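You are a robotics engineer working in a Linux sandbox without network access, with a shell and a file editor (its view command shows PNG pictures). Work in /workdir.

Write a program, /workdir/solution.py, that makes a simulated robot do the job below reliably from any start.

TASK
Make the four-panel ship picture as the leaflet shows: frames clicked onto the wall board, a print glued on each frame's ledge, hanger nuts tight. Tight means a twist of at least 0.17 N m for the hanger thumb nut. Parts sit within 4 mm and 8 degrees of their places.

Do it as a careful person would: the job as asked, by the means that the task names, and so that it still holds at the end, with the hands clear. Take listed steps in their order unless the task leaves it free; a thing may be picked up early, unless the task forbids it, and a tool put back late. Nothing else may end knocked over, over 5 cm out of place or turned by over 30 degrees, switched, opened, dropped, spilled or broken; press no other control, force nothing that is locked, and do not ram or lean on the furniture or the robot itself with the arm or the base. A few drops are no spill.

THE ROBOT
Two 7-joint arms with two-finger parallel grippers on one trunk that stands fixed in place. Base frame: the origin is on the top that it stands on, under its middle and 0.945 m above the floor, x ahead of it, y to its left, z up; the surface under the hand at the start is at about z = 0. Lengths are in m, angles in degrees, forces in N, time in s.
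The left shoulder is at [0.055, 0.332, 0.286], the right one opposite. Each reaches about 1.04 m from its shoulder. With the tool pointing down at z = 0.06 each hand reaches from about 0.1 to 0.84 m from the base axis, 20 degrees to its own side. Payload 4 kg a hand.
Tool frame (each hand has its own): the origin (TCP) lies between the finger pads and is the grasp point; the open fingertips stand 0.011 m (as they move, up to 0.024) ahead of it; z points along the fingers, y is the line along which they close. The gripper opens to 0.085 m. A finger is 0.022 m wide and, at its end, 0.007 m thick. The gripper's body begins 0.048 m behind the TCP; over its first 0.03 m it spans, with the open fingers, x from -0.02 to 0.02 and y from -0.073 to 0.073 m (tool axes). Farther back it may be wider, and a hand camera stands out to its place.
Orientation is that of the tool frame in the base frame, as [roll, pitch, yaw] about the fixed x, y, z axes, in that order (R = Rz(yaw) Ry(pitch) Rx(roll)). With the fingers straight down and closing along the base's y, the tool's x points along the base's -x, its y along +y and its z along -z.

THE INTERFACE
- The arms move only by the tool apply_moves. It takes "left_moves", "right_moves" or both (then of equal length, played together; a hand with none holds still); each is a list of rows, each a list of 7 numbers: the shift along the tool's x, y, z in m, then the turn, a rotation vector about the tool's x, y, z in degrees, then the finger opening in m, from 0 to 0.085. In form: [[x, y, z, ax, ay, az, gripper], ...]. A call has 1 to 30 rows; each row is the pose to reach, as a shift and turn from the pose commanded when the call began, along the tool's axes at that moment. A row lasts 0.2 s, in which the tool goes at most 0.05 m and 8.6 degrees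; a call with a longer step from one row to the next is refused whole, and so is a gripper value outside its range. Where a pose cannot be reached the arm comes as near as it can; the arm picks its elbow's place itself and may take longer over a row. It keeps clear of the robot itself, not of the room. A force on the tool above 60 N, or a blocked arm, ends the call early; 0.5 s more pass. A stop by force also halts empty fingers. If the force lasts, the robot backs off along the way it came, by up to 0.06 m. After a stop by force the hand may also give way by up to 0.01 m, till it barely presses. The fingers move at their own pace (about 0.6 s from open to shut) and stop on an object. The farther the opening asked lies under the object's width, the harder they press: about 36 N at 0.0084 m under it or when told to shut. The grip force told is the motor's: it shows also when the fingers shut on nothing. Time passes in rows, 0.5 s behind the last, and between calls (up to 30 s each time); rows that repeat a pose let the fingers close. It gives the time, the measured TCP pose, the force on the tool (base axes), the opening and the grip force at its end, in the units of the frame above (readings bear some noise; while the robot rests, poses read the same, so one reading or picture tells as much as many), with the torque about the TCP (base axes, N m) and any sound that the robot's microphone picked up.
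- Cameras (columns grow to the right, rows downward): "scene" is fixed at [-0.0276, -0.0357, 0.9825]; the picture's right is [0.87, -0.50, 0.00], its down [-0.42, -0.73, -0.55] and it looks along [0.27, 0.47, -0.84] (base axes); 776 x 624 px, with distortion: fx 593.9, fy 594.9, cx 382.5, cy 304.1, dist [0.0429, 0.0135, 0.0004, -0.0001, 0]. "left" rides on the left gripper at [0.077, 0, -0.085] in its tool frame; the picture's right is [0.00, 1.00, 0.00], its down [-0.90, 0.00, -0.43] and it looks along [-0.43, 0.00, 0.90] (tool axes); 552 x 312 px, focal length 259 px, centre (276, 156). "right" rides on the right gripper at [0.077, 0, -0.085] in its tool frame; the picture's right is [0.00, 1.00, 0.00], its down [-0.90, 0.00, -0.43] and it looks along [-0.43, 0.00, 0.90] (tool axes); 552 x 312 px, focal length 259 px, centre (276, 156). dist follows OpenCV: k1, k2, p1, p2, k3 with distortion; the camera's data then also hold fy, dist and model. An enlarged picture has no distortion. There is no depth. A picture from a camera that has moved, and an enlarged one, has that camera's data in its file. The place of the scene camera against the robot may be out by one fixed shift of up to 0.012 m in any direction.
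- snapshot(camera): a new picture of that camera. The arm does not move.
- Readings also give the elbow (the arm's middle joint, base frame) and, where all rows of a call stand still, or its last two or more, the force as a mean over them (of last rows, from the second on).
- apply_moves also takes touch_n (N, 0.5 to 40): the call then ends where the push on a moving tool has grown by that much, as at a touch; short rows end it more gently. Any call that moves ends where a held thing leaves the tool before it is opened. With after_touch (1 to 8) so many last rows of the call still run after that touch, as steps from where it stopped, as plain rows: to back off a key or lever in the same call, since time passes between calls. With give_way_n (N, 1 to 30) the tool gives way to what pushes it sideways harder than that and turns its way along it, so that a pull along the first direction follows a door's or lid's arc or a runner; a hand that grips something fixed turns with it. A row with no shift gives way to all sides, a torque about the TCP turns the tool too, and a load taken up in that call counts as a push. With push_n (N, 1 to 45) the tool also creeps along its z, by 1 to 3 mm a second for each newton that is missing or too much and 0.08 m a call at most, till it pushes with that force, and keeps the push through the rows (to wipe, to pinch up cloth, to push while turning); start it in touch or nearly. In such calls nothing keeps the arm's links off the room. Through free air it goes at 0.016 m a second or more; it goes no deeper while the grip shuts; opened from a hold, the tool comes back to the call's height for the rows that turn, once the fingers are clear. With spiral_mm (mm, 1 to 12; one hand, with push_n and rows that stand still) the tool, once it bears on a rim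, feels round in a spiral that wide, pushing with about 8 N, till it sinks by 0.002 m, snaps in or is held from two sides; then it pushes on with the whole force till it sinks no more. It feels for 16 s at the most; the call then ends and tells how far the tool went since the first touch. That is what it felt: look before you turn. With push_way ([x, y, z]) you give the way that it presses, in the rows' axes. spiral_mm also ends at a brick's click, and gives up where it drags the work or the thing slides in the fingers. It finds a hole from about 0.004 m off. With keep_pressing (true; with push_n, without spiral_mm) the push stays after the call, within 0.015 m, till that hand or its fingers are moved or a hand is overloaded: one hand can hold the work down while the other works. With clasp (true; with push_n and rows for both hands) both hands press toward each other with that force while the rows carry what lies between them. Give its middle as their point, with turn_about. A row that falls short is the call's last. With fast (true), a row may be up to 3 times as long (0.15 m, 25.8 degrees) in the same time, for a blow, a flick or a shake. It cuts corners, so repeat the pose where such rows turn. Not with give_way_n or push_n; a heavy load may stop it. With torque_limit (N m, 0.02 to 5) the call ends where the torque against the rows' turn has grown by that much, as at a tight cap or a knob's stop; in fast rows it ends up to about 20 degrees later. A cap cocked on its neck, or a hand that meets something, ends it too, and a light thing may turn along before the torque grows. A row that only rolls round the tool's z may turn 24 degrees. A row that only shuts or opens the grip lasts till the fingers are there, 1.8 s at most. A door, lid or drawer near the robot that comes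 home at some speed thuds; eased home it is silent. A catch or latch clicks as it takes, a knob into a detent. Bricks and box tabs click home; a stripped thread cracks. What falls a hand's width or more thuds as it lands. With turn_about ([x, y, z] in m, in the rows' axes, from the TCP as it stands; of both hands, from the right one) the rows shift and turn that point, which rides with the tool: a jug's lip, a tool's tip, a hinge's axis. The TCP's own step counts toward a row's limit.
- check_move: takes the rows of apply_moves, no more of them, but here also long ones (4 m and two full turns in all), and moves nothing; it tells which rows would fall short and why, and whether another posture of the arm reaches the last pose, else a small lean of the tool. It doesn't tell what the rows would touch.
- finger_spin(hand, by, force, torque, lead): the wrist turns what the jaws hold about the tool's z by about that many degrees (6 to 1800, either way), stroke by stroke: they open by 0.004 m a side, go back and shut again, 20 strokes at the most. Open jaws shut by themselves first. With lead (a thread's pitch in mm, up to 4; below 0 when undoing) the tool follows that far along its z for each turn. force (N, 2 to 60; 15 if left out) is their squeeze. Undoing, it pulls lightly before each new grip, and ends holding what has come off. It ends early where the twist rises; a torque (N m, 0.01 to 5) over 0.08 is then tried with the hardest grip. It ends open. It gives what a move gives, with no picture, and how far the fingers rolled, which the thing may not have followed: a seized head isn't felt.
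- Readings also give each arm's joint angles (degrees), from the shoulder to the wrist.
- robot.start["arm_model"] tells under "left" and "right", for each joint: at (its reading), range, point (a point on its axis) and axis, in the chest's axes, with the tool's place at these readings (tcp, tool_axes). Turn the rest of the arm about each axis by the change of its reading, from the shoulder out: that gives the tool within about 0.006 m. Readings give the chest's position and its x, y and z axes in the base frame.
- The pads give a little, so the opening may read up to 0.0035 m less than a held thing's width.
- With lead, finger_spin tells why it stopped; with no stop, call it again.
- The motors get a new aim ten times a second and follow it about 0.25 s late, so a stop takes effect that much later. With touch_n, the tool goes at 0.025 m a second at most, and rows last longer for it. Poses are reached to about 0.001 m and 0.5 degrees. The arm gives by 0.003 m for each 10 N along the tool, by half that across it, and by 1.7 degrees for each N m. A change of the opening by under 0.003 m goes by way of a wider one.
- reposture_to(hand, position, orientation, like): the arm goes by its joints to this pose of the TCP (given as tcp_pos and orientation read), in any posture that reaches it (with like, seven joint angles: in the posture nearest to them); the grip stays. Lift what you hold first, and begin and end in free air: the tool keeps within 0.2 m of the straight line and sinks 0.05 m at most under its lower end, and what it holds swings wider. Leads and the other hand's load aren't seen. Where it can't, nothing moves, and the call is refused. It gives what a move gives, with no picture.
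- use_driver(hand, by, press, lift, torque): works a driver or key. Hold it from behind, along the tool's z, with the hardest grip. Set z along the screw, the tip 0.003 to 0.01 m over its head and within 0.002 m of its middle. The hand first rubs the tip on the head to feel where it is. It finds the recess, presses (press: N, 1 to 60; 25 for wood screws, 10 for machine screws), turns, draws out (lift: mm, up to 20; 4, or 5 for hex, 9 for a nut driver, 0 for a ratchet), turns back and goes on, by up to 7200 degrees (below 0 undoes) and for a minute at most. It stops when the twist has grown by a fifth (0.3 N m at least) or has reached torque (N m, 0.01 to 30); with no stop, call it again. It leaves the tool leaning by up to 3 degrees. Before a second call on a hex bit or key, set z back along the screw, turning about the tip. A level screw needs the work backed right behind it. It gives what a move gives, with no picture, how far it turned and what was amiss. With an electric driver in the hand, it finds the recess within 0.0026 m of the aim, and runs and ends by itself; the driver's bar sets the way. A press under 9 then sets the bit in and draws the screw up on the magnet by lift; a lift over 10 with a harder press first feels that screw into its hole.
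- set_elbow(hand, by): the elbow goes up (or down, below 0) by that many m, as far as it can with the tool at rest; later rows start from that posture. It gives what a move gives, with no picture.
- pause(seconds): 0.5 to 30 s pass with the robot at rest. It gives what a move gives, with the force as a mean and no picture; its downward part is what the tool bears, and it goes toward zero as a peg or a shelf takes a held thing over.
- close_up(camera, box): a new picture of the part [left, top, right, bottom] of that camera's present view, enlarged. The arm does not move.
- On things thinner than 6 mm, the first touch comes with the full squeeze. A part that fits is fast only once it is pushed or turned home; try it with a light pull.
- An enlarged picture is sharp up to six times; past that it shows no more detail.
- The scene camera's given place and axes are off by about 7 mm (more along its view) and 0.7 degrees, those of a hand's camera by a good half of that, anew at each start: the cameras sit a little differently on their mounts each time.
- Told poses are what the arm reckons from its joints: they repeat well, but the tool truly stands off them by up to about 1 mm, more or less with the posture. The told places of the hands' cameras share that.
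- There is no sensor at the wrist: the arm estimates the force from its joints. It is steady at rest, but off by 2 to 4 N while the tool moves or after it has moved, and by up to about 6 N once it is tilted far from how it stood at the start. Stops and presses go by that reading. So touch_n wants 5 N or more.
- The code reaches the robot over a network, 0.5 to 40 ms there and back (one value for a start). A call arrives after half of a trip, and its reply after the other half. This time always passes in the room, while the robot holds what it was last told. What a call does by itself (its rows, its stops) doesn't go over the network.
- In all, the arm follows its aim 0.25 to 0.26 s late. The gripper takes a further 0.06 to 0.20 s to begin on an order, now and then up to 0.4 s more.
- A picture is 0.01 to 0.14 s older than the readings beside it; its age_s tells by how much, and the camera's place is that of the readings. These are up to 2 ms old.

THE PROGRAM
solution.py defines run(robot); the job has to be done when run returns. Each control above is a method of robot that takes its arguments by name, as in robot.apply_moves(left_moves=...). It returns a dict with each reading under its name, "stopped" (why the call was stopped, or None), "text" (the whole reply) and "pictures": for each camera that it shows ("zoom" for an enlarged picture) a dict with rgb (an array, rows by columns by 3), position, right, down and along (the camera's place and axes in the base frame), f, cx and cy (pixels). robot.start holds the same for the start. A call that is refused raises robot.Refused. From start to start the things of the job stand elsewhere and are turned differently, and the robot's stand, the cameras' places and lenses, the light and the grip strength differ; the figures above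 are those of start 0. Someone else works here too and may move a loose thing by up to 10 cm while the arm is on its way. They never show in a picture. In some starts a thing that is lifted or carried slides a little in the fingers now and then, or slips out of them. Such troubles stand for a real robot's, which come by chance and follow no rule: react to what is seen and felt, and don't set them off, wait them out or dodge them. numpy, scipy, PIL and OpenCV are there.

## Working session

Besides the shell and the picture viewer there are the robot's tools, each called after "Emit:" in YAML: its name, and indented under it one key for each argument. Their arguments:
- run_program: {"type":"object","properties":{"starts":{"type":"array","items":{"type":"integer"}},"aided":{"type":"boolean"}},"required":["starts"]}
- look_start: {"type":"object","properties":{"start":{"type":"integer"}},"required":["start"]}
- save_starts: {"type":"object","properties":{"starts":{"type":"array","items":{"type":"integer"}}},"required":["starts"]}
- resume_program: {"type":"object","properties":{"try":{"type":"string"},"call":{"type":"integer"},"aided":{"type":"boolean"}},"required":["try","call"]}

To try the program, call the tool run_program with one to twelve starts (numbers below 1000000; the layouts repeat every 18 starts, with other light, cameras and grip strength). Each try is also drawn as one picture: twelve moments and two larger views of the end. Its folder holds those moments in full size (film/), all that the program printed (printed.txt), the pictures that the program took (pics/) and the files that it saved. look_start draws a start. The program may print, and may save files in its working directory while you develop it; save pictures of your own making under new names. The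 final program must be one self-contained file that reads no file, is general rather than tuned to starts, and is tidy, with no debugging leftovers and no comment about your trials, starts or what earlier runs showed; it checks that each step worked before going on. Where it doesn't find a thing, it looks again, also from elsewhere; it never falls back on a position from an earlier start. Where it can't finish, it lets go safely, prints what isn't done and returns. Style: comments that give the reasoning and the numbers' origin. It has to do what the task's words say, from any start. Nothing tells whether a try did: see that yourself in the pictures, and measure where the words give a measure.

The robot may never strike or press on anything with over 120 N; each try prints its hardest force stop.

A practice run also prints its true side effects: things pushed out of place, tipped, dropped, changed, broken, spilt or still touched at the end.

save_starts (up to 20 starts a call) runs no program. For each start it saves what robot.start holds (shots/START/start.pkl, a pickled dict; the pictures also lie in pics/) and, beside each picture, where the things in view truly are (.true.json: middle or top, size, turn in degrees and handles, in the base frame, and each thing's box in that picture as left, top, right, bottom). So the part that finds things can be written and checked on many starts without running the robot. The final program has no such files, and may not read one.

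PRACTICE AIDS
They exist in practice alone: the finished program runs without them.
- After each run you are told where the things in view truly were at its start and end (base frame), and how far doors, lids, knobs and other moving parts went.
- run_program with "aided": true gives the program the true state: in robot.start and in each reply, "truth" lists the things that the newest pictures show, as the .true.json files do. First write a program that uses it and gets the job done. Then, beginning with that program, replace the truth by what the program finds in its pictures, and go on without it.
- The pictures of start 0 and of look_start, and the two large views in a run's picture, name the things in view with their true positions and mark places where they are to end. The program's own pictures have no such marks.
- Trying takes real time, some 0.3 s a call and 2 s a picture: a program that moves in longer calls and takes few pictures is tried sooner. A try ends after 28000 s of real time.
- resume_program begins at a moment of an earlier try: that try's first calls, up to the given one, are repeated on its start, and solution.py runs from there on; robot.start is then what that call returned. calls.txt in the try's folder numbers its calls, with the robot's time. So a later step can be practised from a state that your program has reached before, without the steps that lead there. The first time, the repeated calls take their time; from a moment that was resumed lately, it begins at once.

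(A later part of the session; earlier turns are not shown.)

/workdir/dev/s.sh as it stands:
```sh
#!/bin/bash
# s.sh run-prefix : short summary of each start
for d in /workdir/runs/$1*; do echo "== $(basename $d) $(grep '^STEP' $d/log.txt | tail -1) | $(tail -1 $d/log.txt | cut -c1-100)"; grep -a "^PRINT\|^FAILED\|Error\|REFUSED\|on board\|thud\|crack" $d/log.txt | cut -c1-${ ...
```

```bash
cd /workdir && cat src/10_head.py; sed -n 75,188p src/20_kin.py; cat dev/dbg2.py | cut -c1-260
```

```text
"""Builds the four-panel ship picture: frames, glue, prints, hangers, nuts.

Lengths are in m, angles in degrees, forces in N. A pose is a 4 x 4 matrix in the base frame.
"""
import itertools
from collections import Counter, namedtuple
from functools import cached_property

import cv2
import numpy as np
from scipy import ndimage
from scipy.optimize import least_squares
from scipy.spatial.transform import Rotation

UP = np.array([0.0, 0.0, 1.0])


class Trouble(Exception):
    """A step did not work out; the caller may try it again."""


class OutOfReach(Trouble):
    """No arm has the room for what is wanted."""


# ---------------------------------------------------------------- poses

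def turn(axis, degrees):
    """Pose(s) turned about the axis 'x', 'y' or 'z'."""
    angle = np.radians(np.asarray(degrees, float))
    i, j = {"x": (1, 2), "y": (2, 0), "z": (0, 1)}[axis]
    pose = np.tile(np.eye(4), angle.shape + (1, 1))
    pose[..., i, i] = pose[..., j, j] = np.cos(angle)
    pose[..., j, i] = np.sin(angle)
    pose[..., i, j] = -np.sin(angle)
    return pose


def shift(x=0.0, y=0.0, z=0.0):
    pose = np.eye(4)
    pose[:3, 3] = x, y, z
    return pose


def flat(x, y, z, yaw):
    """Pose of a thing that lies level."""
    return shift(x, y, z) @ turn("z", yaw)


def pose_of(position, rotation):
    pose = shift(*position)
    pose[:3, :3] = rotation
    return pose


def inverse(pose):
    return np.linalg.inv(pose)


def carry(pose, points):
    """Points given in the pose's own frame, in the frame that the pose is given in."""
    return np.asarray(points, float) @ pose[:3, :3].T + pose[:3, 3]


def yaw_of(pose):
    return np.degrees(np.arctan2(pose[1, 0], pose[0, 0]))


def tilt_of(pose):
    return np.degrees(np.arccos(min(pose[2, 2], 1.0)))


def level(pose):
    return flat(*pose[:3, 3], yaw_of(pose))


def wrap(degrees, period=360.0):
    return (degrees + period / 2) % period - period / 2


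def rotvec_of(pose):
    return Rotation.from_matrix(pose[:3, :3]).as_rotvec(degrees=True)


def norm(vectors):
    return np.linalg.norm(vectors, axis=-1)


def gap(a, b):
    """Level distance between two poses."""
    return norm(a[:2, 3] - b[:2, 3])


# Tool pointing straight down, closing along y, its camera on the -x side.
DOWN = turn("y", 180)
FOOT_RADIUS = 0.048
LINK_RADII = [0.052, 0.046, 0.046, 0.048, 0.055, 0.068, 0.055, 0.044, 0.042, 0.042, 0.05, 0.056]
HAND_BALLS = np.array([
    [0, 0, -0.26, 0.044], [0, 0, -0.21, 0.042], [0, 0, -0.16, 0.042], [0, 0, -0.12, 0.043],
    [0, 0, -0.085, 0.039], [0.052, 0.026, -0.155, 0.026], [0.052, -0.026, -0.155, 0.026],
    [0.05, 0, -0.11, 0.02], [0.083, 0, -0.096, 0.024]])
BODY_BALLS = len(LINK_RADII) + len(HAND_BALLS)  # all further ones are fingers or what they hold
NO_LOAD = np.empty((0, 4))


def hand_balls(opening, load=NO_LOAD):
    half, tip = opening / 2, tip_ahead(opening)
    finger = [[0, 0.03 + 0.55 * half, -0.055, 0.022], [0, half + 0.012, tip - 0.048, 0.017],
              [0, half + 0.004, tip - 0.024, 0.011]]
    finger += [[x, half + 0.0035, tip - 0.004, 0.004] for x in (-0.007, 0, 0.007)]
    return np.vstack([HAND_BALLS, finger, np.multiply(finger, [1, -1, 1, 1]), load])


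def fingertips(tools, *openings):
    """Corners of the fingers' ends, for one tool pose or several."""
    corners = [[x, side * (opening / 2 + y), tip_ahead(opening), 1] for opening in openings
               for x in (-0.011, 0.011) for y in (0, 0.007) for side in (1, -1)]
    return (corners @ np.swapaxes(tools, -1, -2))[..., :3]


def box_balls(pose, size):
    """Balls that roughly fill a box."""
    radius = max(min(size) / 2, 0.008)
    rows = [np.linspace(-1, 1, int(s / 0.04) + 2) * (s - radius) / 2 if s > 2.1 * radius else [0] for s in size]
    return np.array([[*carry(pose, point), radius] for point in itertools.product(*rows)])


def to_segment(points, a, b):
    a, b = np.asarray(a, float), np.asarray(b, float)
    along = np.clip(((points - a) * (b - a)).sum(-1) / ((b - a) ** 2).sum(-1), 0, 1)
    return norm(points - a - along[..., None] * (b - a))


def to_box(points, pose, size):
    beyond = np.abs(carry(inverse(pose), points)) - np.divide(size, 2)
    return norm(np.maximum(beyond, 0)) + np.minimum(beyond.max(-1), 0)


class Room:
    """What the arms have to keep clear of."""

    CLUTTER = 0.04  # no flat thing on the bench stands higher: a frame on the board is 0.036

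    def __init__(self):
        self.leaflet = None  # middle of its foot, x pointing to the wall behind it
        self.things = []
        self.arms = []

    def over(self, thing, pose):
        """The things that reach higher than this one does at that pose, and so may hide a part of it."""
        return [t for t in self.things if t is not thing and t.top > pose[2, 3] + thing.kind.rise(pose)]

    def under(self, thing, pose):
        """The thing, and all that lies lower than it does at that pose."""
        return [t for t in self.things if t is thing or t.top < pose[2, 3] - thing.kind.rise(pose) + 0.002]

    def distance(self, points, skip):
        """From points to the wall, the leaflets, the robot's mast and the standing bottle."""
        # Until the leaflet is seen, it may stand anywhere along a wall that is close by.
        foot = shift(0.39) if self.leaflet is None else self.leaflet
        x, y, z = np.moveaxis(carry(inverse(foot), points), -1, 0)
        # The sheet, 0.42 wide, leans back at 62 degrees up to 0.265; its stand reaches 0.193 back
        # to the wall. The leaflet of the next job begins 0.8 to the right.
        beside = -1.0 if self.leaflet is None else np.minimum(np.abs(y) - 0.212, y + 0.8)
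        found = np.maximum(np.maximum(0.475 * z - 0.88 * x, z - 0.268), beside)
        found = np.minimum(found, foot[0, 3] + 0.195 - points[..., 0])
        if self.leaflet is not None:
            found = np.minimum(found, 1.0 - y)  # the side wall
        for a, b, radius in (([0.06, 0, 0.09], [-0.08, 0, 0.07], 0.05),
                             ([0, 0, 0.1], [-0.25, 0, 0.95], 0.04),
                             ([-0.15, -0.05, 0.95], [-0.15, 0.05, 0.95], 0.13)):
            found = np.minimum(found, to_segment(points, a, b) - radius)
        for thing in self.things:
            if thing.size[2] > self.CLUTTER and thing not in skip:
                found = np.minimum(found, to_box(points, thing.pose, thing.size))
        return found

    def clearance(self, arm, joints, balls, working=False, skip=()):
        """Least free distance for each posture.

        On the way the whole arm has to stay over the clutter. When working, fingers and load may go
        down between the things; those in skip are the ones that they are meant to touch.
        """
        places, tool = arm.chain.forward(joints)
        along = np.linspace(0, 1, 7)[1:, None]
        links = [places[:, None, i] + along * (places[:, None, i + 2] - places[:, None, i])
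                 for i in (1, 3)]
        hand = balls[:, :3] @ np.swapaxes(tool[:, :3, :3], 1, 2) + tool[:, None, :3, 3]
        points = np.concatenate(links + [hand], 1)
        radii = np.r_[LINK_RADII, balls[:, 3]]
        found = self.distance(points, skip)
        for other in self.arms:
            if other is arm:
                column = to_segment(hand, arm.chain.foot * [1, 1, 0], places[0, 1]) - FOOT_RADIUS
                upper = to_segment(hand, places[:, None, 1], places[:, None, 3]) - 0.055
                found[:, len(LINK_RADII):] = np.minimum(found[:, len(LINK_RADII):],
                                                        np.minimum(column, upper))
            else:  # an arm in skip is going to be parked by then
                for a, b, radius in other.capsules(other.home if other in skip else other.joints):
                    found = np.minimum(found, to_segment(points, a, b) - radius)
        if not working:
            return (np.minimum(found, points[..., 2] - self.CLUTTER) - radii).min(1)
        found[:, :BODY_BALLS] = np.minimum(found, points[..., 2] - 0.015)[:, :BODY_BALLS]
        for thing in self.things:
            if thing not in skip:
                # Next to low things, whose places are well known, 8 mm less room will do.
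                near = to_box(hand, thing.pose, thing.size) + 0.008
                found[:, len(LINK_RADII):] = np.minimum(found[:, len(LINK_RADII):], near)
        return (found - radii).min(1)

# ---- job debugging: logs, state for resuming
import traceback
RESUME=None
class Enough(BaseException): pass
MAXCALLS=1300; MAXPRINT=14; _np=[0]
def print(*a):
    log('PRINT',*a); _np[0]+=1
    if _np[0]>MAXPRINT: raise Enough()
    if sys.exc_info()[0] not in(None,Trouble): log(traceback.format_exc())
KINDS=dict(BOARD=BOARD,FRAME=FRAME,PRINT=PRINT,HANGER=HANGER,NUT=NUT,BOTTLE=BOTTLE,HANGER_REST=HANGER_REST,PRINT_REST=PRINT_REST,LEAFLET=LEAFLET,PRINT_BACK=PRINT_BACK,STUD=STUD,MOUNTED_FRAME=MOUNTED_FRAME)
class Pk(pickle.Pickler):
    def persistent_id(s,o):
        if isinstance(o,Kind): return next((k for k,v in KINDS.items() if v is o),None) or ('framed',[float(l[0][:,0].mean()) for l in o.loops[9:]])
        if isinstance(o,Spy): return 'robot'
        if isinstance(o,type) and o.__name__ in('Job','Arm','Room','Scout','Thing','Chain','Grip') and o is globals()[o.__name__]: return o.__name__
class Un(pickle.Unpickler):
    def persistent_load(s,k): return framed(k[1]) if type(k) is tuple else s.robot if k=='robot' else KINDS.get(k) or globals()[k]
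import sys,types
def _reg():
    m=sys.modules.setdefault(Job.__module__,types.ModuleType(Job.__module__))
    for k in('Job','Arm','Room','Scout','Thing','Chain','Grip'): setattr(m,k,globals()[k])
def nearest(robot,name,p):
    c=[u for u in robot.truth or [] if 'size' in u and name.split()[-1] in u['name'] and ('rest' in u['name'])==('rest' in name) and ('print' not in name or u['name']==name)]
    return min(c,key=lambda u:norm(np.array(u['centre'])-p[:3,3]),default=None)
_match=View.match
def _m(self,kind,pose,reach,*a,**k):
    r=_match(self,kind,pose,reach,*a,**k); f=sys._getframe(1).f_code.co_name
    if f=='locate': f=sys._getframe(2).f_code.co_name
    if f not in('find','calibrate','fit_mount','<listcomp>','find_leaflet','fit') or f=='<listcomp>' and sys._getframe(2).f_code.co_name!='fit_mount':
        d=inverse(pose)@r[1]; s=f'    ~{f} {kind.name} n={len(r[0][0].points)} share={r[2]:.2f}/{r[3]:.2f} d={np.round(d[:3,3]*1e3,1).tolist()} r={np.round(rotvec_of(d),1).tolist()}'
        u=nearest(self.arm.robot,kind.name if kind is not PRINT else ' print',r[1]) if kind is not PRINT else min([u for u in self.arm.robot.truth or [] if u['name'].endswith(' print')],key=lambda u:norm(np.array(u['centre'])-r[1][:3,3]),default=None)
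        if u: s+=f" | vs truth {np.round((r[1][:3,3]-u['centre'])*1e3,1).tolist()} yaw {wrap(yaw_of(r[1])-u['yaw'],kind.period):.1f} tilt {tilt_of(r[1]):.0f}/{u['tilt']}"
        log(s)
    return r
View.match=_m
_tu=Arm.true_up
def _t(self,pose):
    e=lambda: (np.round((self.pose-pose)[:3,3]*1e3,1).tolist(),np.round(rotvec_of(inverse(pose)@self.pose),1).tolist())
    a=e(); _tu(self,pose); log('    ~true_up',a,'->',e())
Arm.true_up=_t
_pick=Mover.pick
def _p(self,thing,plan):
    if plan.arm: log(f'    ~pick {thing.name} at {np.round(thing.pose[:3,3],3).tolist()} {plan.arm.side} cost {plan.cost:.0f} tilt {180-tilt_of(plan.pose):.0f} final {plan.grip.final}')
    return _pick(self,thing,plan)
Mover.pick=_p
_feel=Job.feel
def _f(self,*a):
    r=_feel(self,*a); log('    ~feel high %.1f'%(r[1]*1e3)); return r
Job.feel=_f
def report(job):
    robot=job.arms[0].robot; robot.snapshot(camera='scene'); b=[u for u in robot.truth or [] if u['name']=='wall board']
    if not b: return
    B=inverse(flat(*b[0]['centre'][:2],0,b[0]['yaw']))
    log('    ~on board:',[(u['name'].split()[-2][:5],*np.round(carry(B,u['centre'])*1e3).astype(int).tolist(),round(wrap(u['yaw']-b[0]['yaw'])),u['tilt']) for u in robot.truth if 'tilt' in u and u is not b[0] and (np.abs(carry(B,u['centre'])[:2])<[.185,.11]).a
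_ins=Scout.inspect
def _i(self,thing):
    p=thing.pose; r=_ins(self,thing); rb=self.room.arms[0].robot; s=f'    ~inspect {thing.name} from {np.round(p[:3,3]*1e3).astype(int).tolist()} {r}'
    u=nearest(rb,thing.name,thing.pose)
    if u: s+=f" | vs truth {np.round((thing.pose[:3,3]-u['centre'])*1e3,1).tolist()} yaw {wrap(yaw_of(thing.pose)-u['yaw'],thing.kind.period):.1f} tilt {tilt_of(thing.pose):.0f}/{u['tilt']}"
    log(s); return r
Scout.inspect=_i
_seek=Scout.seek; _miss=[0]
def _sk(self,thing):
    log('    ~seek',thing.name,np.round(thing.pose[:3,3],3).tolist()); r=_seek(self,thing)
    if not r:
        log('PRINT (lost %s)'%thing.name); _miss[0]+=1
        if _miss[0]>2: raise Enough()
    return r
Scout.seek=_sk
def run(robot):
  try:
    _reg(); spy=Spy(robot)
    if RESUME:
        u=Un(open(RESUME,'rb')); u.robot=spy; job,i,spy.n,start=u.load(); spy.start=start
    else: job,i=Job(spy),0
    steps=job.steps()
    while i<len(steps):
        Pk(open('state%02d_call%d.pkl'%(i,spy.n),'wb')).dump((job,i,spy.n,spy.start))
        log('STEP',i,steps[i][0],'call',spy.n,'t',round(spy.last.get('time_s',0)))
        if 'SKIP' in globals() and i in SKIP: i+=1; continue
        if 'HOOK' in globals() and HOOK(job,i): return
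        if 'SKIP' in globals() and i in SKIP: i+=1; continue
        if not job.attempt(*steps[i]): log('FAILED'); break
        if i==0:
            for t in job.room.things:
                if t.kind is not PRINT_REST and spy.alltruth: log('    ~'+cmp(spy,t))
            json.dump([u for u in spy.alltruth.values() if 'yaw' in u],open('truth.json','w'))
        i+=1
    job.attempt('clear',job.clear_hands); report(job); log('END',i,len(steps))
  except Enough: log('ENOUGH')
  except Exception: log(traceback.format_exc())
def cmp(robot,t):
    c=[u for u in robot.alltruth.values() if 'size' in u and (t.name.split()[-1] in u['name'])and('rest' in u['name'])==('rest' in t.name) and (t.kind is not PRINT or u['name']==t.name)]
    if not c: return f'{t.name} ? {t.pose[:3,3]}'
    u=min(c,key=lambda u:norm(np.array(u['centre'][:2])-t.pose[:2,3]))
    return f"{t.name}: d={np.round((t.pose[:3,3]-u['centre'])*1e3,1).tolist()} yaw {wrap(yaw_of(t.pose)-u['yaw'],360 if t.kind is PRINT else t.kind.period):.1f} tilt {tilt_of(t.pose):.0f}/{u['tilt']}"
```

```bash
cd /workdir && dev/s.sh 040_start161 260; dev/s.sh 040_start55 260; tail -12 runs/040_start72/log.txt | cut -c1-200
```

```text
== 040_start161 STEP 21 leave the glue in its place call 756 t 1510 | END 22 22
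   REFUSED reposture_to it found no way there; nothing moved
PRINT press the bow print: the left arm was stopped: stopped in row 3 (left hand): the held thing left the tool; the commanded pose is now the measured one
    ~on board: [('rock', -134, -18, 34, 0, 0), ('bow', -46, -17, 34, 0, 0), ('stern', 44, -18, 34, 0, 0), ('wave', 133, -18, 34, 0, 0), ('wall', -120, 94, 16, 0, 0), ('wall', 119, 94, 16, 0, 0), ('box', -134, -18, 25, 0, 0), ('box', 44, -18, 25, 0, 0), ('box',
== 040_start55 STEP 21 leave the glue in its place call 577 t 1188 | END 22 22
PRINT glue the ledges: the nozzle missed the ledge
PRINT glue the ledges: the right hand did not get the bottle
   REFUSED reposture_to it found no way there; nothing moved
   REFUSED reposture_to it found no way there; nothing moved
PRINT glue the ledges: the nozzle missed the ledge
    ~on board: [('rock', -133, -13, 36, -1, 2), ('box', -133, -18, 25, 0, 0), ('box', 45, -18, 25, -180, 0), ('box', -44, -18, 25, -180, 0), ('box', 134, -18, 25, -180, 0)]
    ~on board: [('rock', -133, -17, 34, 0, 0), ('box', -133, -18, 25, 0, 0), ('box', 45, -18, 25, -180, 0), ('box', -44, -18, 25, -180, 0), ('box', 134, -18, 25, -180, 0)]
    ~on board: [('rock', -133, -17, 34, 0, 0), ('bow', -44, -22, 36, 0, 2), ('box', -133, -18, 25, 0, 0), ('box', 45, -18, 25, -180, 0), ('box', -44, -18, 25, -180, 0), ('box', 134, -18, 25, -180, 0)]
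    ~on board: [('rock', -133, -17, 34, 0, 0), ('bow', -44, -19, 34, 0, 0), ('box', -133, -18, 25, 0, 0), ('box', 45, -18, 25, -180, 0), ('box', -44, -18, 25, -180, 0), ('box', 134, -18, 25, -180, 0)]
    ~on board: [('rock', -133, -17, 34, 0, 0), ('bow', -44, -19, 34, 0, 0), ('stern', 44, -12, 36, 0, 2), ('box', -133, -18, 25, 0, 0), ('box', 45, -18, 25, -180, 0), ('box', -44, -18, 25, -180, 0), ('box', 134, -18, 25, -180, 0)]
    ~on board: [('rock', -133, -17, 34, 0, 0), ('bow', -44, -19, 34, 0, 0), ('stern', 44, -12, 39, 0, 2), ('box', -133, -18, 25, 0, 0), ('box', 45, -18, 25, -180, 0), ('box', -44, -18, 25, -180, 0), ('box', 134, -18, 25, -180, 0)]
    ~on board: [('rock', -133, -17, 34, 0, 0), ('bow', -44, -19, 34, 0, 0), ('stern', 45, -18, 34, 0, 0), ('box', -133, -18, 25, 0, 0), ('box', 45, -18, 25, -180, 0), ('box', -44, -18, 25, -180, 0), ('box', 134, -18, 25, -180, 0)]
    ~on board: [('rock', -133, -17, 34, 0, 0), ('bow', -44, -19, 34, 0, 0), ('stern', 45, -18, 34, 0, 0), ('wave', 135, -21, 36, 0, 2), ('box', -133, -18, 25, 0, 0), ('box', 45, -18, 25, -180, 0), ('box', -44, -18, 25, -180, 0), ('box', 134, -18, 25, -180, 0)]
    ~on board: [('rock', -133, -17, 34, 0, 0), ('bow', -44, -19, 34, 0, 0), ('stern', 45, -18, 34, 0, 0), ('wave', 134, -19, 34, 0, 0), ('box', -133, -18, 25, 0, 0), ('box', 45, -18, 25, -180, 0), ('box', -44, -18, 25, -180, 0), ('box', 134, -18, 25, -180, 0)]
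    ~on board: [('rock', -133, -17, 34, 0, 0), ('bow', -44, -19, 34, 0, 0), ('stern', 45, -18, 34, 0, 0), ('wave', 134, -19, 34, 0, 0), ('box', -133, -18, 25, 0, 0), ('box', 45, -18, 25, -180, 0), ('box', -44, -18, 25, -180, 0), ('box', 134, -18, 25, -180, 0)]
Traceback (most recent call last):
  File "solution.py", line 2158, in run
    if 'HOOK' in globals() and HOOK(job,i): return
                               ~~~~^^^^^^^
  File "solution.py", line 2247, in HOOK
    try: flip(job,p,lean,180); break
         ~~~~^^^^^^^^^^^^^^^^
  File "solution.py", line 2233, in flip
    sp=job.spots(Thing(PRINT,p.pose),job.board.pose)[0][0]; h=lambda a: .0125*np.sin(np.radians(a))+.007*abs(np.cos(np.radians(a)))
       ~~~~~~~~~~~~~~~~~~~~~~~~~~~~~~~~~~~~~~~~~~~~~^^^
IndexError: list index out of range
```

```bash
cd /workdir && grep -a -n "^PRINT" runs/040_start55/log.txt | head; n=$(grep -a -n "^PRINT" runs/040_start55/log.txt | head -1 | cut -d: -f1); sed -n "$((n-22)),$((n+45))p" runs/040_start55/log.txt | sed "s/ q=\[[^]]*\]//; s/'stopped in row.*as was asked.*/TOUCH/" | cut -c1-200; n=$(grep -a -n "^PRINT" runs/040_start161/log.txt | head -1 | cut -d: -f1); sed -n "$((n-12)),$((n+2))p" runs/040_start161/log.txt | sed "s/ q=\[[^]]*\]//" | cut -c1-220
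```

```text
279:PRINT glue the ledges: the nozzle missed the ledge
292:PRINT glue the ledges: the right hand did not get the bottle
372:PRINT glue the ledges: the nozzle missed the ledge
  #190 l t=440 apply_ 3r[-45.0, -53.0, 0.0, -0.0, -0.0, -0.0, 32.5]  p=[245.5, 530.4, 152.8] f=[-1.1, -1.3, -1.8] w=37.6 gf=12.7 tz=-0.04 
  #191 l t=443 apply_ 15r[0.0, 0.0, 21.0, 0.0, 0.0, 0.0, 32.5] {'touch_n': 5} p=[245.7, 529.6, 141.4] f=[-1.1, -0.3, -0.8] w=37.6 gf=12.7 tz=0.02 ["stopped in row 11 (left hand): the force on the tool
  #192 l t=444 apply_ 1r[0.6, 0.1, -12.0, 0.1, 0.0, -0.0, 32.5]  p=[246.6, 529.4, 152.9] f=[-1.5, 0.0, -2.4] w=37.6 gf=12.7 tz=-0.35 
  #193 l t=444 apply_ 2r[0.0, 53.0, 0.0, -0.0, -0.0, -0.0, 32.5]  p=[247.3, 476.4, 153.1] f=[-1.6, -1.7, -1.4] w=37.6 gf=12.8 tz=-0.12 
  #194 l t=447 apply_ 15r[0.0, 0.0, 21.0, 0.0, 0.0, 0.0, 32.5] {'touch_n': 5} p=[247.1, 476.6, 141.1] f=[-2.3, -1.5, -1.3] w=37.6 gf=13.0 tz=-0.04 ["stopped in row 11 (left hand): the force on the too
  #195 l t=448 apply_ 1r[-0.0, 0.1, -12.0, 0.1, 0.2, -0.0, 32.5]  p=[247.0, 476.5, 152.9] f=[-1.3, -2.1, -2.5] w=37.6 gf=12.7 tz=-0.12 
  #196 l t=449 apply_ 2r[0.0, -26.5, -51.1, -0.0, -0.0, 0.0, 32.5]  p=[246.5, 502.4, 204.6] f=[-0.5, -1.2, -2.3] w=37.6 gf=12.6 tz=-0.13 
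  #197 close_up left
  #198 l t=451 repost dq=1  p=[322.0, 415.6, 199.4] f=[-0.9, -1.1, -2.0] w=37.6 gf=12.1 tz=-0.05 
  #199 snapshot left
    ~board_from board n=629 share=0.84/0.52 d=[0.7, -0.2, 0.0] r=[0.0, 0.0, -0.0] | vs truth [0.6, -0.1, -8.0] yaw -0.1 tilt 0/0
  #200 l t=453 apply_ 3r[58.4, -25.9, 25.5, 0.0, -0.0, 0.0, 32.5]  p=[371.2, 442.9, 158.9] f=[-0.9, -2.1, -2.7] w=37.6 gf=13.0 tz=-0.13 
  #201 l t=457 apply_ 20r[0.0, -0.0, 29.0, -0.0, 0.0, -0.0, 32.5] {'touch_n': 5} p=[364.1, 442.4, 135.2] f=[-1.7, -0.5, -1.4] w=37.6 gf=12.9 tz=0.02 ["stopped in row 20 (left hand): the force on the t
  #202 l t=458 apply_ 1r[0.2, 0.4, -12.0, 0.3, -0.0, 0.1, 32.5]  p=[367.2, 442.1, 146.9] f=[-0.7, -0.4, -2.9] w=37.6 gf=12.9 tz=-0.2 
  #203 l t=459 apply_ 2r[0.0, 53.0, 0.0, 0.0, 0.0, 0.0, 32.5]  p=[368.4, 388.7, 146.2] f=[-0.5, -1.1, -1.4] w=37.6 gf=12.8 tz=-0.12 
  #204 l t=462 apply_ 14r[0.0, -0.0, 21.0, 0.0, 0.0, 0.0, 32.5] {'touch_n': 5} p=[365.6, 388.9, 134.3] f=[-0.1, -2.2, -1.9] w=37.6 gf=13.0 tz=-0.14 ["stopped in row 12 (left hand): the force on the to
  #205 l t=462 apply_ 1r[-0.7, -0.3, -12.0, -0.5, -0.0, -0.2, 32.5]  p=[367.9, 389.4, 146.5] f=[-0.1, -1.7, -2.1] w=37.6 gf=12.6 tz=-0.1 
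  #206 l t=463 apply_ 2r[-43.5, -0.0, 11.6, 0.0, 0.0, 0.0, 32.5]  p=[322.4, 388.7, 145.9] f=[0.0, -1.5, -1.1] w=37.6 gf=12.9 tz=-0.14 
  #207 l t=466 apply_ 15r[0.0, 0.0, 21.0, 0.0, -0.0, -0.0, 32.5] {'touch_n': 5} p=[319.9, 388.7, 133.4] f=[-0.9, -1.5, -0.6] w=37.6 gf=13.0 tz=-0.19 ["stopped in row 13 (left hand): the force on the t
  #208 l t=467 apply_ 1r[-0.3, 0.3, -12.1, 0.3, 0.1, 0.1, 32.5]  p=[322.0, 388.6, 145.8] f=[-0.7, -2.0, -1.6] w=37.6 gf=12.3 tz=-0.22 
  #209 l t=468 apply_ 2r[-0.0, -53.0, -0.0, 0.0, 0.0, 0.0, 32.5]  p=[321.5, 441.8, 145.8] f=[0.4, -1.8, -2.5] w=37.6 gf=12.5 tz=-0.31 
  #210 l t=472 apply_ 15r[-0.0, -0.0, 21.0, 0.0, 0.0, -0.0, 32.5] {'touch_n': 5} p=[316.2, 441.1, 125.8] f=[1.3, -0.8, 0.7] w=37.6 gf=12.6 tz=0.06 
PRINT glue the ledges: the nozzle missed the ledge
  #211 l t=473 apply_ 4r[-0.0, 0.0, 0.0, -0.0, 0.0, -0.0, 32.5]  p=[316.2, 441.1, 125.8] f=[1.0, -0.9, 0.2] w=37.6 gf=12.6 tz=0.06 
  #212 r t=474 apply_ 4r[0.0, 0.0, 0.0, 0.0, 0.0, -0.0, 70.0]  p=[156.1, -588.2, 368.7] f=[0.7, 0.1, 0.2] w=70.7 gf=0.0 tz=-0.16 
  #213 l t=475 apply_ 2r[-13.8, 0.0, -51.7, 0.0, 0.0, -0.0, 32.5]  p=[315.5, 440.9, 179.7] f=[0.1, -0.7, -1.1] w=37.6 gf=13.1 tz=-0.2 
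  #214 l t=480 repost dq=2  p=[379.8, -4.9, 371.7] f=[-1.1, -1.0, -3.5] w=37.6 gf=12.8 tz=0.09 
  #215 r t=481 apply_ 1r[0.0, 0.0, 0.0, 0.0, 0.0, -0.0, 70.0]  p=[156.1, -588.2, 368.7] f=[0.9, 0.1, 0.2] w=70.7 gf=0.1 tz=-0.24 
  #216 r t=488 repost dq=6  p=[379.8, -152.9, 426.5] f=[-0.5, -0.7, -2.3] w=70.7 gf=0.1 tz=-0.13 
  #217 r t=489 apply_ 3r[0.7, -0.3, 80.1, -0.1, -0.2, 0.2, 70.0]  p=[380.1, -87.8, 380.4] f=[-1.9, -1.3, -1.4] w=70.7 gf=0.1 tz=-0.19 
  #218 r t=492 apply_ 13r[0.0, 0.0, 50.0, 0.0, 0.0, 0.0, 70.0] {'touch_n': 8} p=[380.4, -46.8, 351.1] f=[-0.5, -0.3, -3.0] w=70.7 gf=0.2 tz=0.09 
  #219 r t=494 apply_ 1r[0.0, 0.0, 0.0, -0.0, 0.0, 0.0, 32.5]  p=[379.1, -48.0, 351.1] f=[-4.1, -3.9, -2.5] w=41.6 gf=17.8 tz=-0.18 
  #220 r t=495 apply_ 1r[-0.0, 0.0, 0.0, 0.0, -0.0, 0.0, 70.0]  p=[380.5, -46.7, 351.1] f=[-1.2, 0.1, -2.6] w=70.7 gf=0.1 tz=-0.23 
  #221 r t=496 apply_ 5r[0.0, 0.0, -130.0, 0.0, -0.0, 0.0, 70.0]  p=[380.6, -153.3, 425.7] f=[-0.2, -0.6, -2.7] w=70.7 gf=0.1 tz=-0.02 
  #222 r t=504 repost dq=4  p=[155.6, -588.6, 368.4] f=[-0.1, -0.2, -1.1] w=70.7 gf=0.0 tz=-0.3 
PRINT glue the ledges: the right hand did not get the bottle
  #223 l t=505 apply_ 4r[0.0, 0.0, -0.0, 0.0, -0.0, 0.0, 32.5]  p=[379.6, -4.8, 371.4] f=[0.1, -1.0, -1.3] w=37.6 gf=12.9 tz=-0.08 
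  #224 r t=506 apply_ 4r[0.0, 0.0, 0.0, 0.0, 0.0, -0.0, 70.0]  p=[155.7, -588.6, 368.3] f=[0.0, -0.1, -1.0] w=70.7 gf=0.1 tz=-0.25 
  #225 l t=507 repost dq=2  p=[379.6, -4.8, 371.4] f=[0.1, -1.0, -1.6] w=37.6 gf=13.2 tz=-0.07 
  #226 r t=508 apply_ 1r[0.0, 0.0, 0.0, 0.0, 0.0, -0.0, 70.0]  p=[155.7, -588.6, 368.3] f=[0.2, -0.3, -1.1] w=70.7 gf=0.1 tz=-0.31 
  #227 r t=516 repost dq=4  p=[379.6, -152.7, 426.3] f=[-0.8, -1.2, -2.3] w=70.4 gf=0.0 tz=-0.12 
  #228 r t=517 apply_ 3r[0.5, -0.0, 80.1, 0.1, 0.1, -0.2, 70.0]  p=[380.5, -87.7, 379.7] f=[0.0, -0.4, -1.6] w=70.7 gf=0.1 tz=-0.03 
  #229 r t=520 apply_ 13r[0.0, 0.0, 50.0, 0.0, -0.0, -0.0, 70.0] {'touch_n': 8} p=[380.1, -46.6, 351.8] f=[0.9, -0.4, -2.0] w=70.4 gf=0.0 tz=0.11 
  #230 r t=521 apply_ 1r[0.0, 0.0, 0.0, 0.0, 0.0, -0.0, 32.5]  p=[380.0, -48.0, 351.7] f=[-1.2, -3.4, -1.6] w=39.6 gf=16.2 tz=0.0 
  #231 l t=522 apply_ 1r[0.0, 0.0, -0.0, 0.0, -0.0, 0.0, 60.0]  p=[379.4, -4.5, 371.7] f=[0.3, -1.4, -0.9] w=59.9 gf=0.0 tz=-0.16 
  #232 l t=524 apply_ 5r[-0.0, -0.0, -130.0, 0.0, -0.0, 0.0, 60.0]  p=[379.6, 114.0, 426.8] f=[-0.1, -0.3, -1.4] w=59.9 gf=0.1 tz=-0.15 
  #233 l t=528 repost dq=3  p=[155.5, 589.3, 368.5] f=[-0.9, -1.5, -1.5] w=59.9 gf=0.1 tz=-0.11 
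  #234 r t=534 repost dq=0  p=[415.9, 88.8, 277.4] f=[-1.4, -0.2, -2.6] w=37.3 gf=11.9 tz=-0.13 
  #235 r t=540 repost dq=2  p=[375.4, 214.9, 120.5] f=[0.4, -0.6, -1.9] w=37.3 gf=11.9 tz=0.07 
  #236 r t=544 apply_ 21r[-69.6, -0.3, 40.1, 0.0, -0.0, 0.0, 32.5] {'touch_n': 6} p=[375.9, 216.2, 63.1] f=[-0.8, -0.8, -1.8] w=37.3 gf=12.3 tz=-0.11 ["stopped in row 18 (right hand): the force on the
  #237 r t=545 apply_ 1r[0.0, 0.0, 0.0, -0.0, 0.0, -0.0, 70.0]  p=[375.1, 215.7, 62.9] f=[-0.6, -0.3, -2.5] w=70.7 gf=0.0 tz=0.0 
  #238 r t=546 apply_ 3r[0.0, 0.0, -80.0, -0.0, -0.0, 0.0, 70.0]  p=[390.3, 147.3, 102.8] f=[-0.6, -1.4, -3.1] w=70.7 gf=0.0 tz=-0.09 
    ~seek glue bottle [0.375, 0.214, 0.062]
  #239 r t=550 repost dq=2  p=[428.5, 146.0, 120.6] f=[0.7, -0.3, -1.8] w=70.7 gf=0.1 tz=0.05 
  #240 r t=552 repost dq=2  p=[400.6, 170.9, 160.9] f=[0.9, 0.4, -1.7] w=70.7 gf=0.1 tz=-0.02 
  #241 close_up right
    ~inspect glue bottle from [375, 214, 62] True | vs truth [-0.6, -1.1, -0.5] yaw -0.3 tilt 0/0
  #242 r t=556 repost dq=1  p=[309.4, 345.5, 243.0] f=[1.0, -1.3, -1.4] w=70.7 gf=0.0 tz=-0.03 
  #243 close_up right
    ~<genexpr> board n=638 share=0.91/0.63 d=[2.1, -1.0, 0.0] r=[0.0, 0.0, -0.2] | vs truth [-0.1, -1.5, -8.0] yaw -0.3 tilt 0/0
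    ~<genexpr> board n=686 share=0.91/0.63 d=[1.8, -0.3, 0.0] r=[0.0, 0.0, 0.1] | vs truth [0.5, -1.3, -8.0] yaw 0.0 tilt 0/0
    ~pick glue bottle at [0.374, 0.217, 0.062] right cost 12 tilt 60 final True
  #244 r t=557 apply_ 1r[0.0, 0.0, -0.0, 0.0, 0.0, -0.0, 70.0]  p=[309.6, 345.2, 243.0] f=[0.7, -1.3, -1.5] w=70.7 gf=0.0 tz=-0.02 
  #245 r t=561 repost dq=3  p=[255.5, 367.7, 225.7] f=[-0.2, -0.5, -2.6] w=70.7 gf=0.1 tz=-0.07 
  #246 r t=564 repost dq=1  p=[280.5, 235.8, 269.0] f=[-0.3, 0.0, -2.3] w=70.7 gf=0.0 tz=-0.12 
  #247 r t=565 repost dq=0  p=[315.6, 181.4, 100.2] f=[-1.5, -0.3, -0.9] w=70.7 gf=0.1 tz=0.0 
  #248 r t=566 apply_ 1r[-0.0, 0.4, 0.0, 0.0, 0.0, 0.0, 70.0]  p=[315.4, 181.8, 100.6] f=[-1.6, -0.2, -0.8] w=70.7 gf=0.1 tz=-0.13 
  #249 close_up right
  #332 l t=704 repost dq=1  p=[263.7, 544.6, 121.1] f=[0.4, 0.0, -1.8] w=63.2 gf=0.1 tz=-0.21 
  #333 l t=705 apply_ 2r[-9.9, 0.4, 47.0, -0.0, -0.0, -0.0, 36.0]  p=[264.1, 545.1, 72.9] f=[-0.4, 3.0, -3.2] w=36.5 gf=0.0 tz=0.03 
  #334 l t=708 apply_ 13r[-3.7, -0.0, 17.6, -0.0, 0.0, -0.0, 36.0] {'touch_n': 6} p=[263.4, 545.1, 60.9] f=[0.0, -0.5, -0.8] w=36.5 gf=0.0 tz=-0.06 ["stopped in row 13 (left hand): the force on the tool changed by as muc
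    ~feel high -0.3
  #335 l t=710 apply_ 6r[0.0, 0.0, -0.0, 0.0, -0.0, 0.0, 36.0] {'push_n': 10, 'push_way': [-0.20620418539662966, 0.001707819487984513, 0.9785074947477453]} p=[263.4, 545.4, 60.6] f=[-2.0, -1.2, 10.1] w=36.8 gf=1.5 tz=-0.
  #336 l t=711 apply_ 3r[12.3, 0.0, -58.7, -0.0, -0.0, -0.0, 36.0]  p=[264.0, 544.5, 117.2] f=[-1.8, 2.0, -3.7] w=36.5 gf=0.0 tz=0.04 
  #337 l t=712 repost dq=0  p=[338.4, 545.0, 119.5] f=[-0.4, -0.1, -2.4] w=36.5 gf=0.0 tz=-0.1 
  #338 l t=714 apply_ 2r[0.1, 0.4, 48.0, 0.0, 0.0, 0.0, 36.0]  p=[338.1, 544.8, 71.3] f=[0.6, 0.2, -2.6] w=36.5 gf=0.2 tz=-0.1 
  #339 l t=716 apply_ 12r[0.0, 0.0, 18.0, -0.0, 0.0, 0.0, 36.0] {'touch_n': 6} p=[338.0, 544.9, 59.3] f=[-0.9, 0.6, -1.9] w=36.5 gf=0.0 tz=-0.01 ["stopped in row 12 (left hand): the force on the tool changed by as much a
    ~feel high -0.1
  #340 l t=719 apply_ 6r[0.0, 0.0, 0.0, 0.0, -0.0, -0.0, 36.0] {'push_n': 10, 'push_way': [1.2037062152420224e-35, -1.224646799147353e-16, 1.0]} p=[338.4, 545.6, 58.6] f=[-1.0, -0.1, 11.0] w=37.6 gf=2.4 tz=-0.01 
  #341 l t=720 apply_ 3r[0.0, 0.3, -60.0, -0.0, -0.0, 0.0, 36.0]  p=[338.6, 545.4, 69.4] f=[0.8, 0.2, -1.7] w=36.5 gf=0.2 tz=-0.08 ['stopped in row 3 (left hand): the held thing left the tool; the commanded pose is now t
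PRINT press the bow print: the left arm was stopped: stopped in row 3 (left hand): the held thing left the tool; the commanded pose is now the measured one
  #342 l t=721 apply_ 4r[0.0, -0.0, 0.0, -0.0, 0.0, -0.0, 36.0]  p=[337.5, 544.7, 68.4] f=[-0.2, -0.2, -1.9] w=36.5 gf=0.0 tz=0.02 
  #343 l t=722 apply_ 3r[0.0, -0.0, -80.0, -0.0, 0.0, -0.0, 36.0]  p=[337.6, 544.3, 148.6] f=[-1.2, 0.8, -0.8] w=36.5 gf=0.0 tz=-0.19 
```

```bash
cd /workdir && f=runs/040_start55/log.txt; flt(){ grep -a "touch_n': 5\|board_from\|PRINT\|STEP" | sed "s/ q=\[[^]]*\]//; s/\[\"stopped in row \([0-9]*\).*/TOUCH \1/; s/apply_ //; s/{'touch_n': 5}//; s/r\[.*32.5\]/r/" | cut -c1-130; }; sed -n '200,480p' $f | flt; for d in runs/040_start1*; do echo $d; awk '/^STEP/{on=($2==5)} on' $d/log.txt | grep -a "touch_n': 5" | sed 's/.*p=\[[^,]*, [^,]*, \([^]]*\)\].*/\1/' | tr '\n' ' '; echo; done
```

```text
    ~board_from board n=424 share=0.87/0.65 d=[0.8, 0.9, 0.0] r=[0.0, 0.0, -0.1] | vs truth [1.8, -0.2, -8.0] yaw -0.2 tilt 0/0
  #157 l t=392 20r  p=[335.1, 619.6, 141.7] f=[-0.8, -1.5, -1.2] w=37.6 gf=12.4 tz=0.08 TOUCH 20
  #160 l t=397 15r  p=[335.6, 566.1, 141.7] f=[-0.8, -0.5, -1.2] w=37.6 gf=12.8 tz=0.07 TOUCH 12
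  #163 l t=402 14r  p=[291.7, 567.0, 141.7] f=[-0.5, -1.8, -1.3] w=37.6 gf=12.7 tz=-0.09 TOUCH 11
  #166 l t=407 15r  p=[289.5, 618.7, 141.8] f=[-1.3, -0.3, -2.3] w=37.6 gf=12.7 tz=0.06 TOUCH 12
  #169 l t=411 15r  p=[244.8, 618.0, 141.7] f=[0.0, 0.3, -1.5] w=37.6 gf=13.1 tz=0.02 TOUCH 12
  #172 l t=416 15r  p=[245.9, 565.3, 141.6] f=[-1.8, -0.8, -1.4] w=37.6 gf=12.9 tz=0.02 TOUCH 12
    ~board_from board n=583 share=0.92/0.65 d=[0.5, 1.0, 0.0] r=[0.0, 0.0, 0.0] | vs truth [1.9, 0.1, -8.0] yaw -0.1 tilt 0/0
  #179 l t=425 20r  p=[337.2, 530.8, 141.6] f=[-0.5, -2.1, -1.2] w=37.6 gf=12.9 tz=-0.03 TOUCH 19
  #182 l t=429 15r  p=[337.2, 478.4, 141.3] f=[0.4, -0.5, -1.7] w=37.6 gf=13.4 tz=-0.14 TOUCH 12
  #185 l t=434 14r  p=[291.0, 530.1, 141.4] f=[-0.1, -1.7, -2.2] w=37.6 gf=12.5 tz=-0.04 TOUCH 12
  #188 l t=438 15r  p=[292.4, 477.3, 141.2] f=[-1.5, -0.5, -1.1] w=37.6 gf=13.1 tz=-0.03 TOUCH 11
  #191 l t=443 15r  p=[245.7, 529.6, 141.4] f=[-1.1, -0.3, -0.8] w=37.6 gf=12.7 tz=0.02 TOUCH 11
  #194 l t=447 15r  p=[247.1, 476.6, 141.1] f=[-2.3, -1.5, -1.3] w=37.6 gf=13.0 tz=-0.04 TOUCH 11
    ~board_from board n=629 share=0.84/0.52 d=[0.7, -0.2, 0.0] r=[0.0, 0.0, -0.0] | vs truth [0.6, -0.1, -8.0] yaw -0.1 tilt 0/0
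  #201 l t=457 20r  p=[364.1, 442.4, 135.2] f=[-1.7, -0.5, -1.4] w=37.6 gf=12.9 tz=0.02 TOUCH 20
  #204 l t=462 14r  p=[365.6, 388.9, 134.3] f=[-0.1, -2.2, -1.9] w=37.6 gf=13.0 tz=-0.14 TOUCH 12
  #207 l t=466 15r  p=[319.9, 388.7, 133.4] f=[-0.9, -1.5, -0.6] w=37.6 gf=13.0 tz=-0.19 TOUCH 13
  #210 l t=472 15r  p=[316.2, 441.1, 125.8] f=[1.3, -0.8, 0.7] w=37.6 gf=12.6 tz=0.06 
PRINT glue the ledges: the nozzle missed the ledge
PRINT glue the ledges: the right hand did not get the bottle
    ~board_from board n=596 share=0.85/0.54 d=[-1.3, 0.7, 0.0] r=[0.0, 0.0, 0.1] | vs truth [0.5, -0.2, -8.0] yaw -0.2 tilt 0/0
  #269 l t=613 20r  p=[365.7, 442.0, 138.4] f=[-1.0, -1.4, -1.2] w=37.6 gf=12.6 tz=-0.14 TOUCH 19
  #272 l t=617 14r  p=[365.7, 389.2, 137.6] f=[-0.6, -0.6, -1.6] w=37.6 gf=13.0 tz=-0.11 TOUCH 12
  #275 l t=622 15r  p=[319.8, 441.2, 136.7] f=[0.0, -2.7, -1.5] w=37.6 gf=13.3 tz=-0.17 TOUCH 13
  #278 l t=627 14r  p=[320.2, 388.6, 136.0] f=[-0.5, -1.5, -1.2] w=37.6 gf=12.9 tz=-0.08 TOUCH 12
  #281 l t=631 14r  p=[275.2, 387.4, 135.6] f=[-1.5, -1.0, -0.8] w=37.6 gf=12.0 tz=-0.05 TOUCH 11
  #284 l t=636 14r  p=[273.9, 440.8, 135.1] f=[0.1, -1.9, -1.0] w=37.6 gf=12.7 tz=0.08 TOUCH 11
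    ~board_from board n=460 share=0.62/0.44 d=[-1.0, -0.6, 0.0] r=[0.0, 0.0, 0.1] | vs truth [-0.7, -0.6, -8.0] yaw -0.2 tilt 0/0
  #291 l t=645 20r  p=[365.0, 351.6, 134.7] f=[1.9, -1.4, 3.6] w=37.6 gf=12.7 tz=-0.03 
PRINT glue the ledges: the nozzle missed the ledge
    ~board_from board n=478 share=0.81/0.53 d=[-1.0, 0.4, 0.0] r=[0.0, 0.0, 0.2] | vs truth [0.9, 0.8, -8.0] yaw 0.1 tilt 0/0
  #338 l t=767 20r  p=[367.6, 354.0, 138.4] f=[-2.2, -2.2, -1.1] w=37.6 gf=12.9 tz=-0.2 TOUCH 18
  #341 l t=772 15r  p=[368.5, 301.2, 138.1] f=[-0.7, -1.7, 0.0] w=37.6 gf=12.9 tz=-0.01 TOUCH 12
  #344 l t=777 15r  p=[322.7, 300.7, 137.4] f=[-0.3, -1.5, -1.2] w=37.6 gf=12.7 tz=-0.12 TOUCH 13
  #347 l t=782 15r  p=[322.1, 353.4, 137.1] f=[-0.8, -2.4, -0.1] w=37.6 gf=12.9 tz=-0.01 TOUCH 13
  #350 l t=787 14r  p=[278.5, 299.9, 136.2] f=[-0.3, -2.5, -1.0] w=37.6 gf=12.5 tz=-0.09 TOUCH 11
  #353 l t=792 14r  p=[275.7, 352.4, 135.0] f=[0.7, -1.7, -2.0] w=37.6 gf=12.3 tz=0.03 TOUCH 12
STEP 6 put the glue back call 356 t 0
STEP 7 lay the rock print call 373 t 0
runs/040_start158
143.2 143.1 143.1 143.0 143.2 143.3 143.2 143.2 143.1 143.2 143.1 142.9 146.7 146.7 146.8 146.6 146.7 146.7 146.9 146.7 146.7 146.6 146.7 146.7 
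runs/040_start161
143.5 143.4 143.1 143.2 143.3 143.1 143.2 143.3 143.1 143.2 143.0 143.2 143.3 142.7 142.9 143.0 142.9 143.0 137.5 138.1 136.7 136.8 135.4 134.8 
runs/040_start163
145.8 146.1 146.0 146.2 146.0 146.0 146.1 146.1 145.9 145.9 146.0 146.1 142.7 142.4 142.8 142.7 142.8 142.8 142.6 142.7 142.5 142.3 142.5 142.4 
runs/040_start175
148.3 148.3 148.4 148.3 148.5 148.3 148.2 148.3 148.3 148.2 148.4 148.2 148.2 148.3 148.3 148.1 148.2 148.3 144.6 144.5 144.5 144.5 144.4 144.7 
runs/040_start176
147.2 147.2 147.0 147.0 147.0 146.9 147.1 147.1 147.0 147.0 147.0 146.9 147.0 146.9 146.7 147.0 147.0 146.9 146.9 147.0 146.9 147.0 146.9 146.9 
runs/040_start178
144.5 144.4 144.6 144.5 144.4 144.5 144.5 144.4 144.5 144.8 144.5 144.5 144.7 144.6 144.5 144.4 144.5 144.5 140.8 140.7 140.9 140.7 140.7 140.8 
runs/040_start182
142.8 142.8 142.9 142.9 142.7 142.8 142.7 142.8 142.7 142.9 142.7 142.8 142.8 142.8 143.1 142.8 142.8 142.8 138.5 138.8 138.7 138.5 138.5 138.2 
```

```bash
cd /workdir; for d in runs/040_start1*; do echo $d $(awk '/^STEP/{on=($2==5)} on' $d/log.txt | grep -a "touch_n': 5" | tail -1 | grep -o "w=.* gf=[0-9.]*"); done
```

```text
runs/040_start158 w=37.6 gf=22.8
runs/040_start161 w=38.1 gf=14.2
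runs/040_start163 w=37.6 gf=21.3
runs/040_start175 w=37.4 gf=24.4
runs/040_start176 w=37.6 gf=16.3
runs/040_start178 w=37.6 gf=19.3
runs/040_start182 w=37.6 gf=16.7
```

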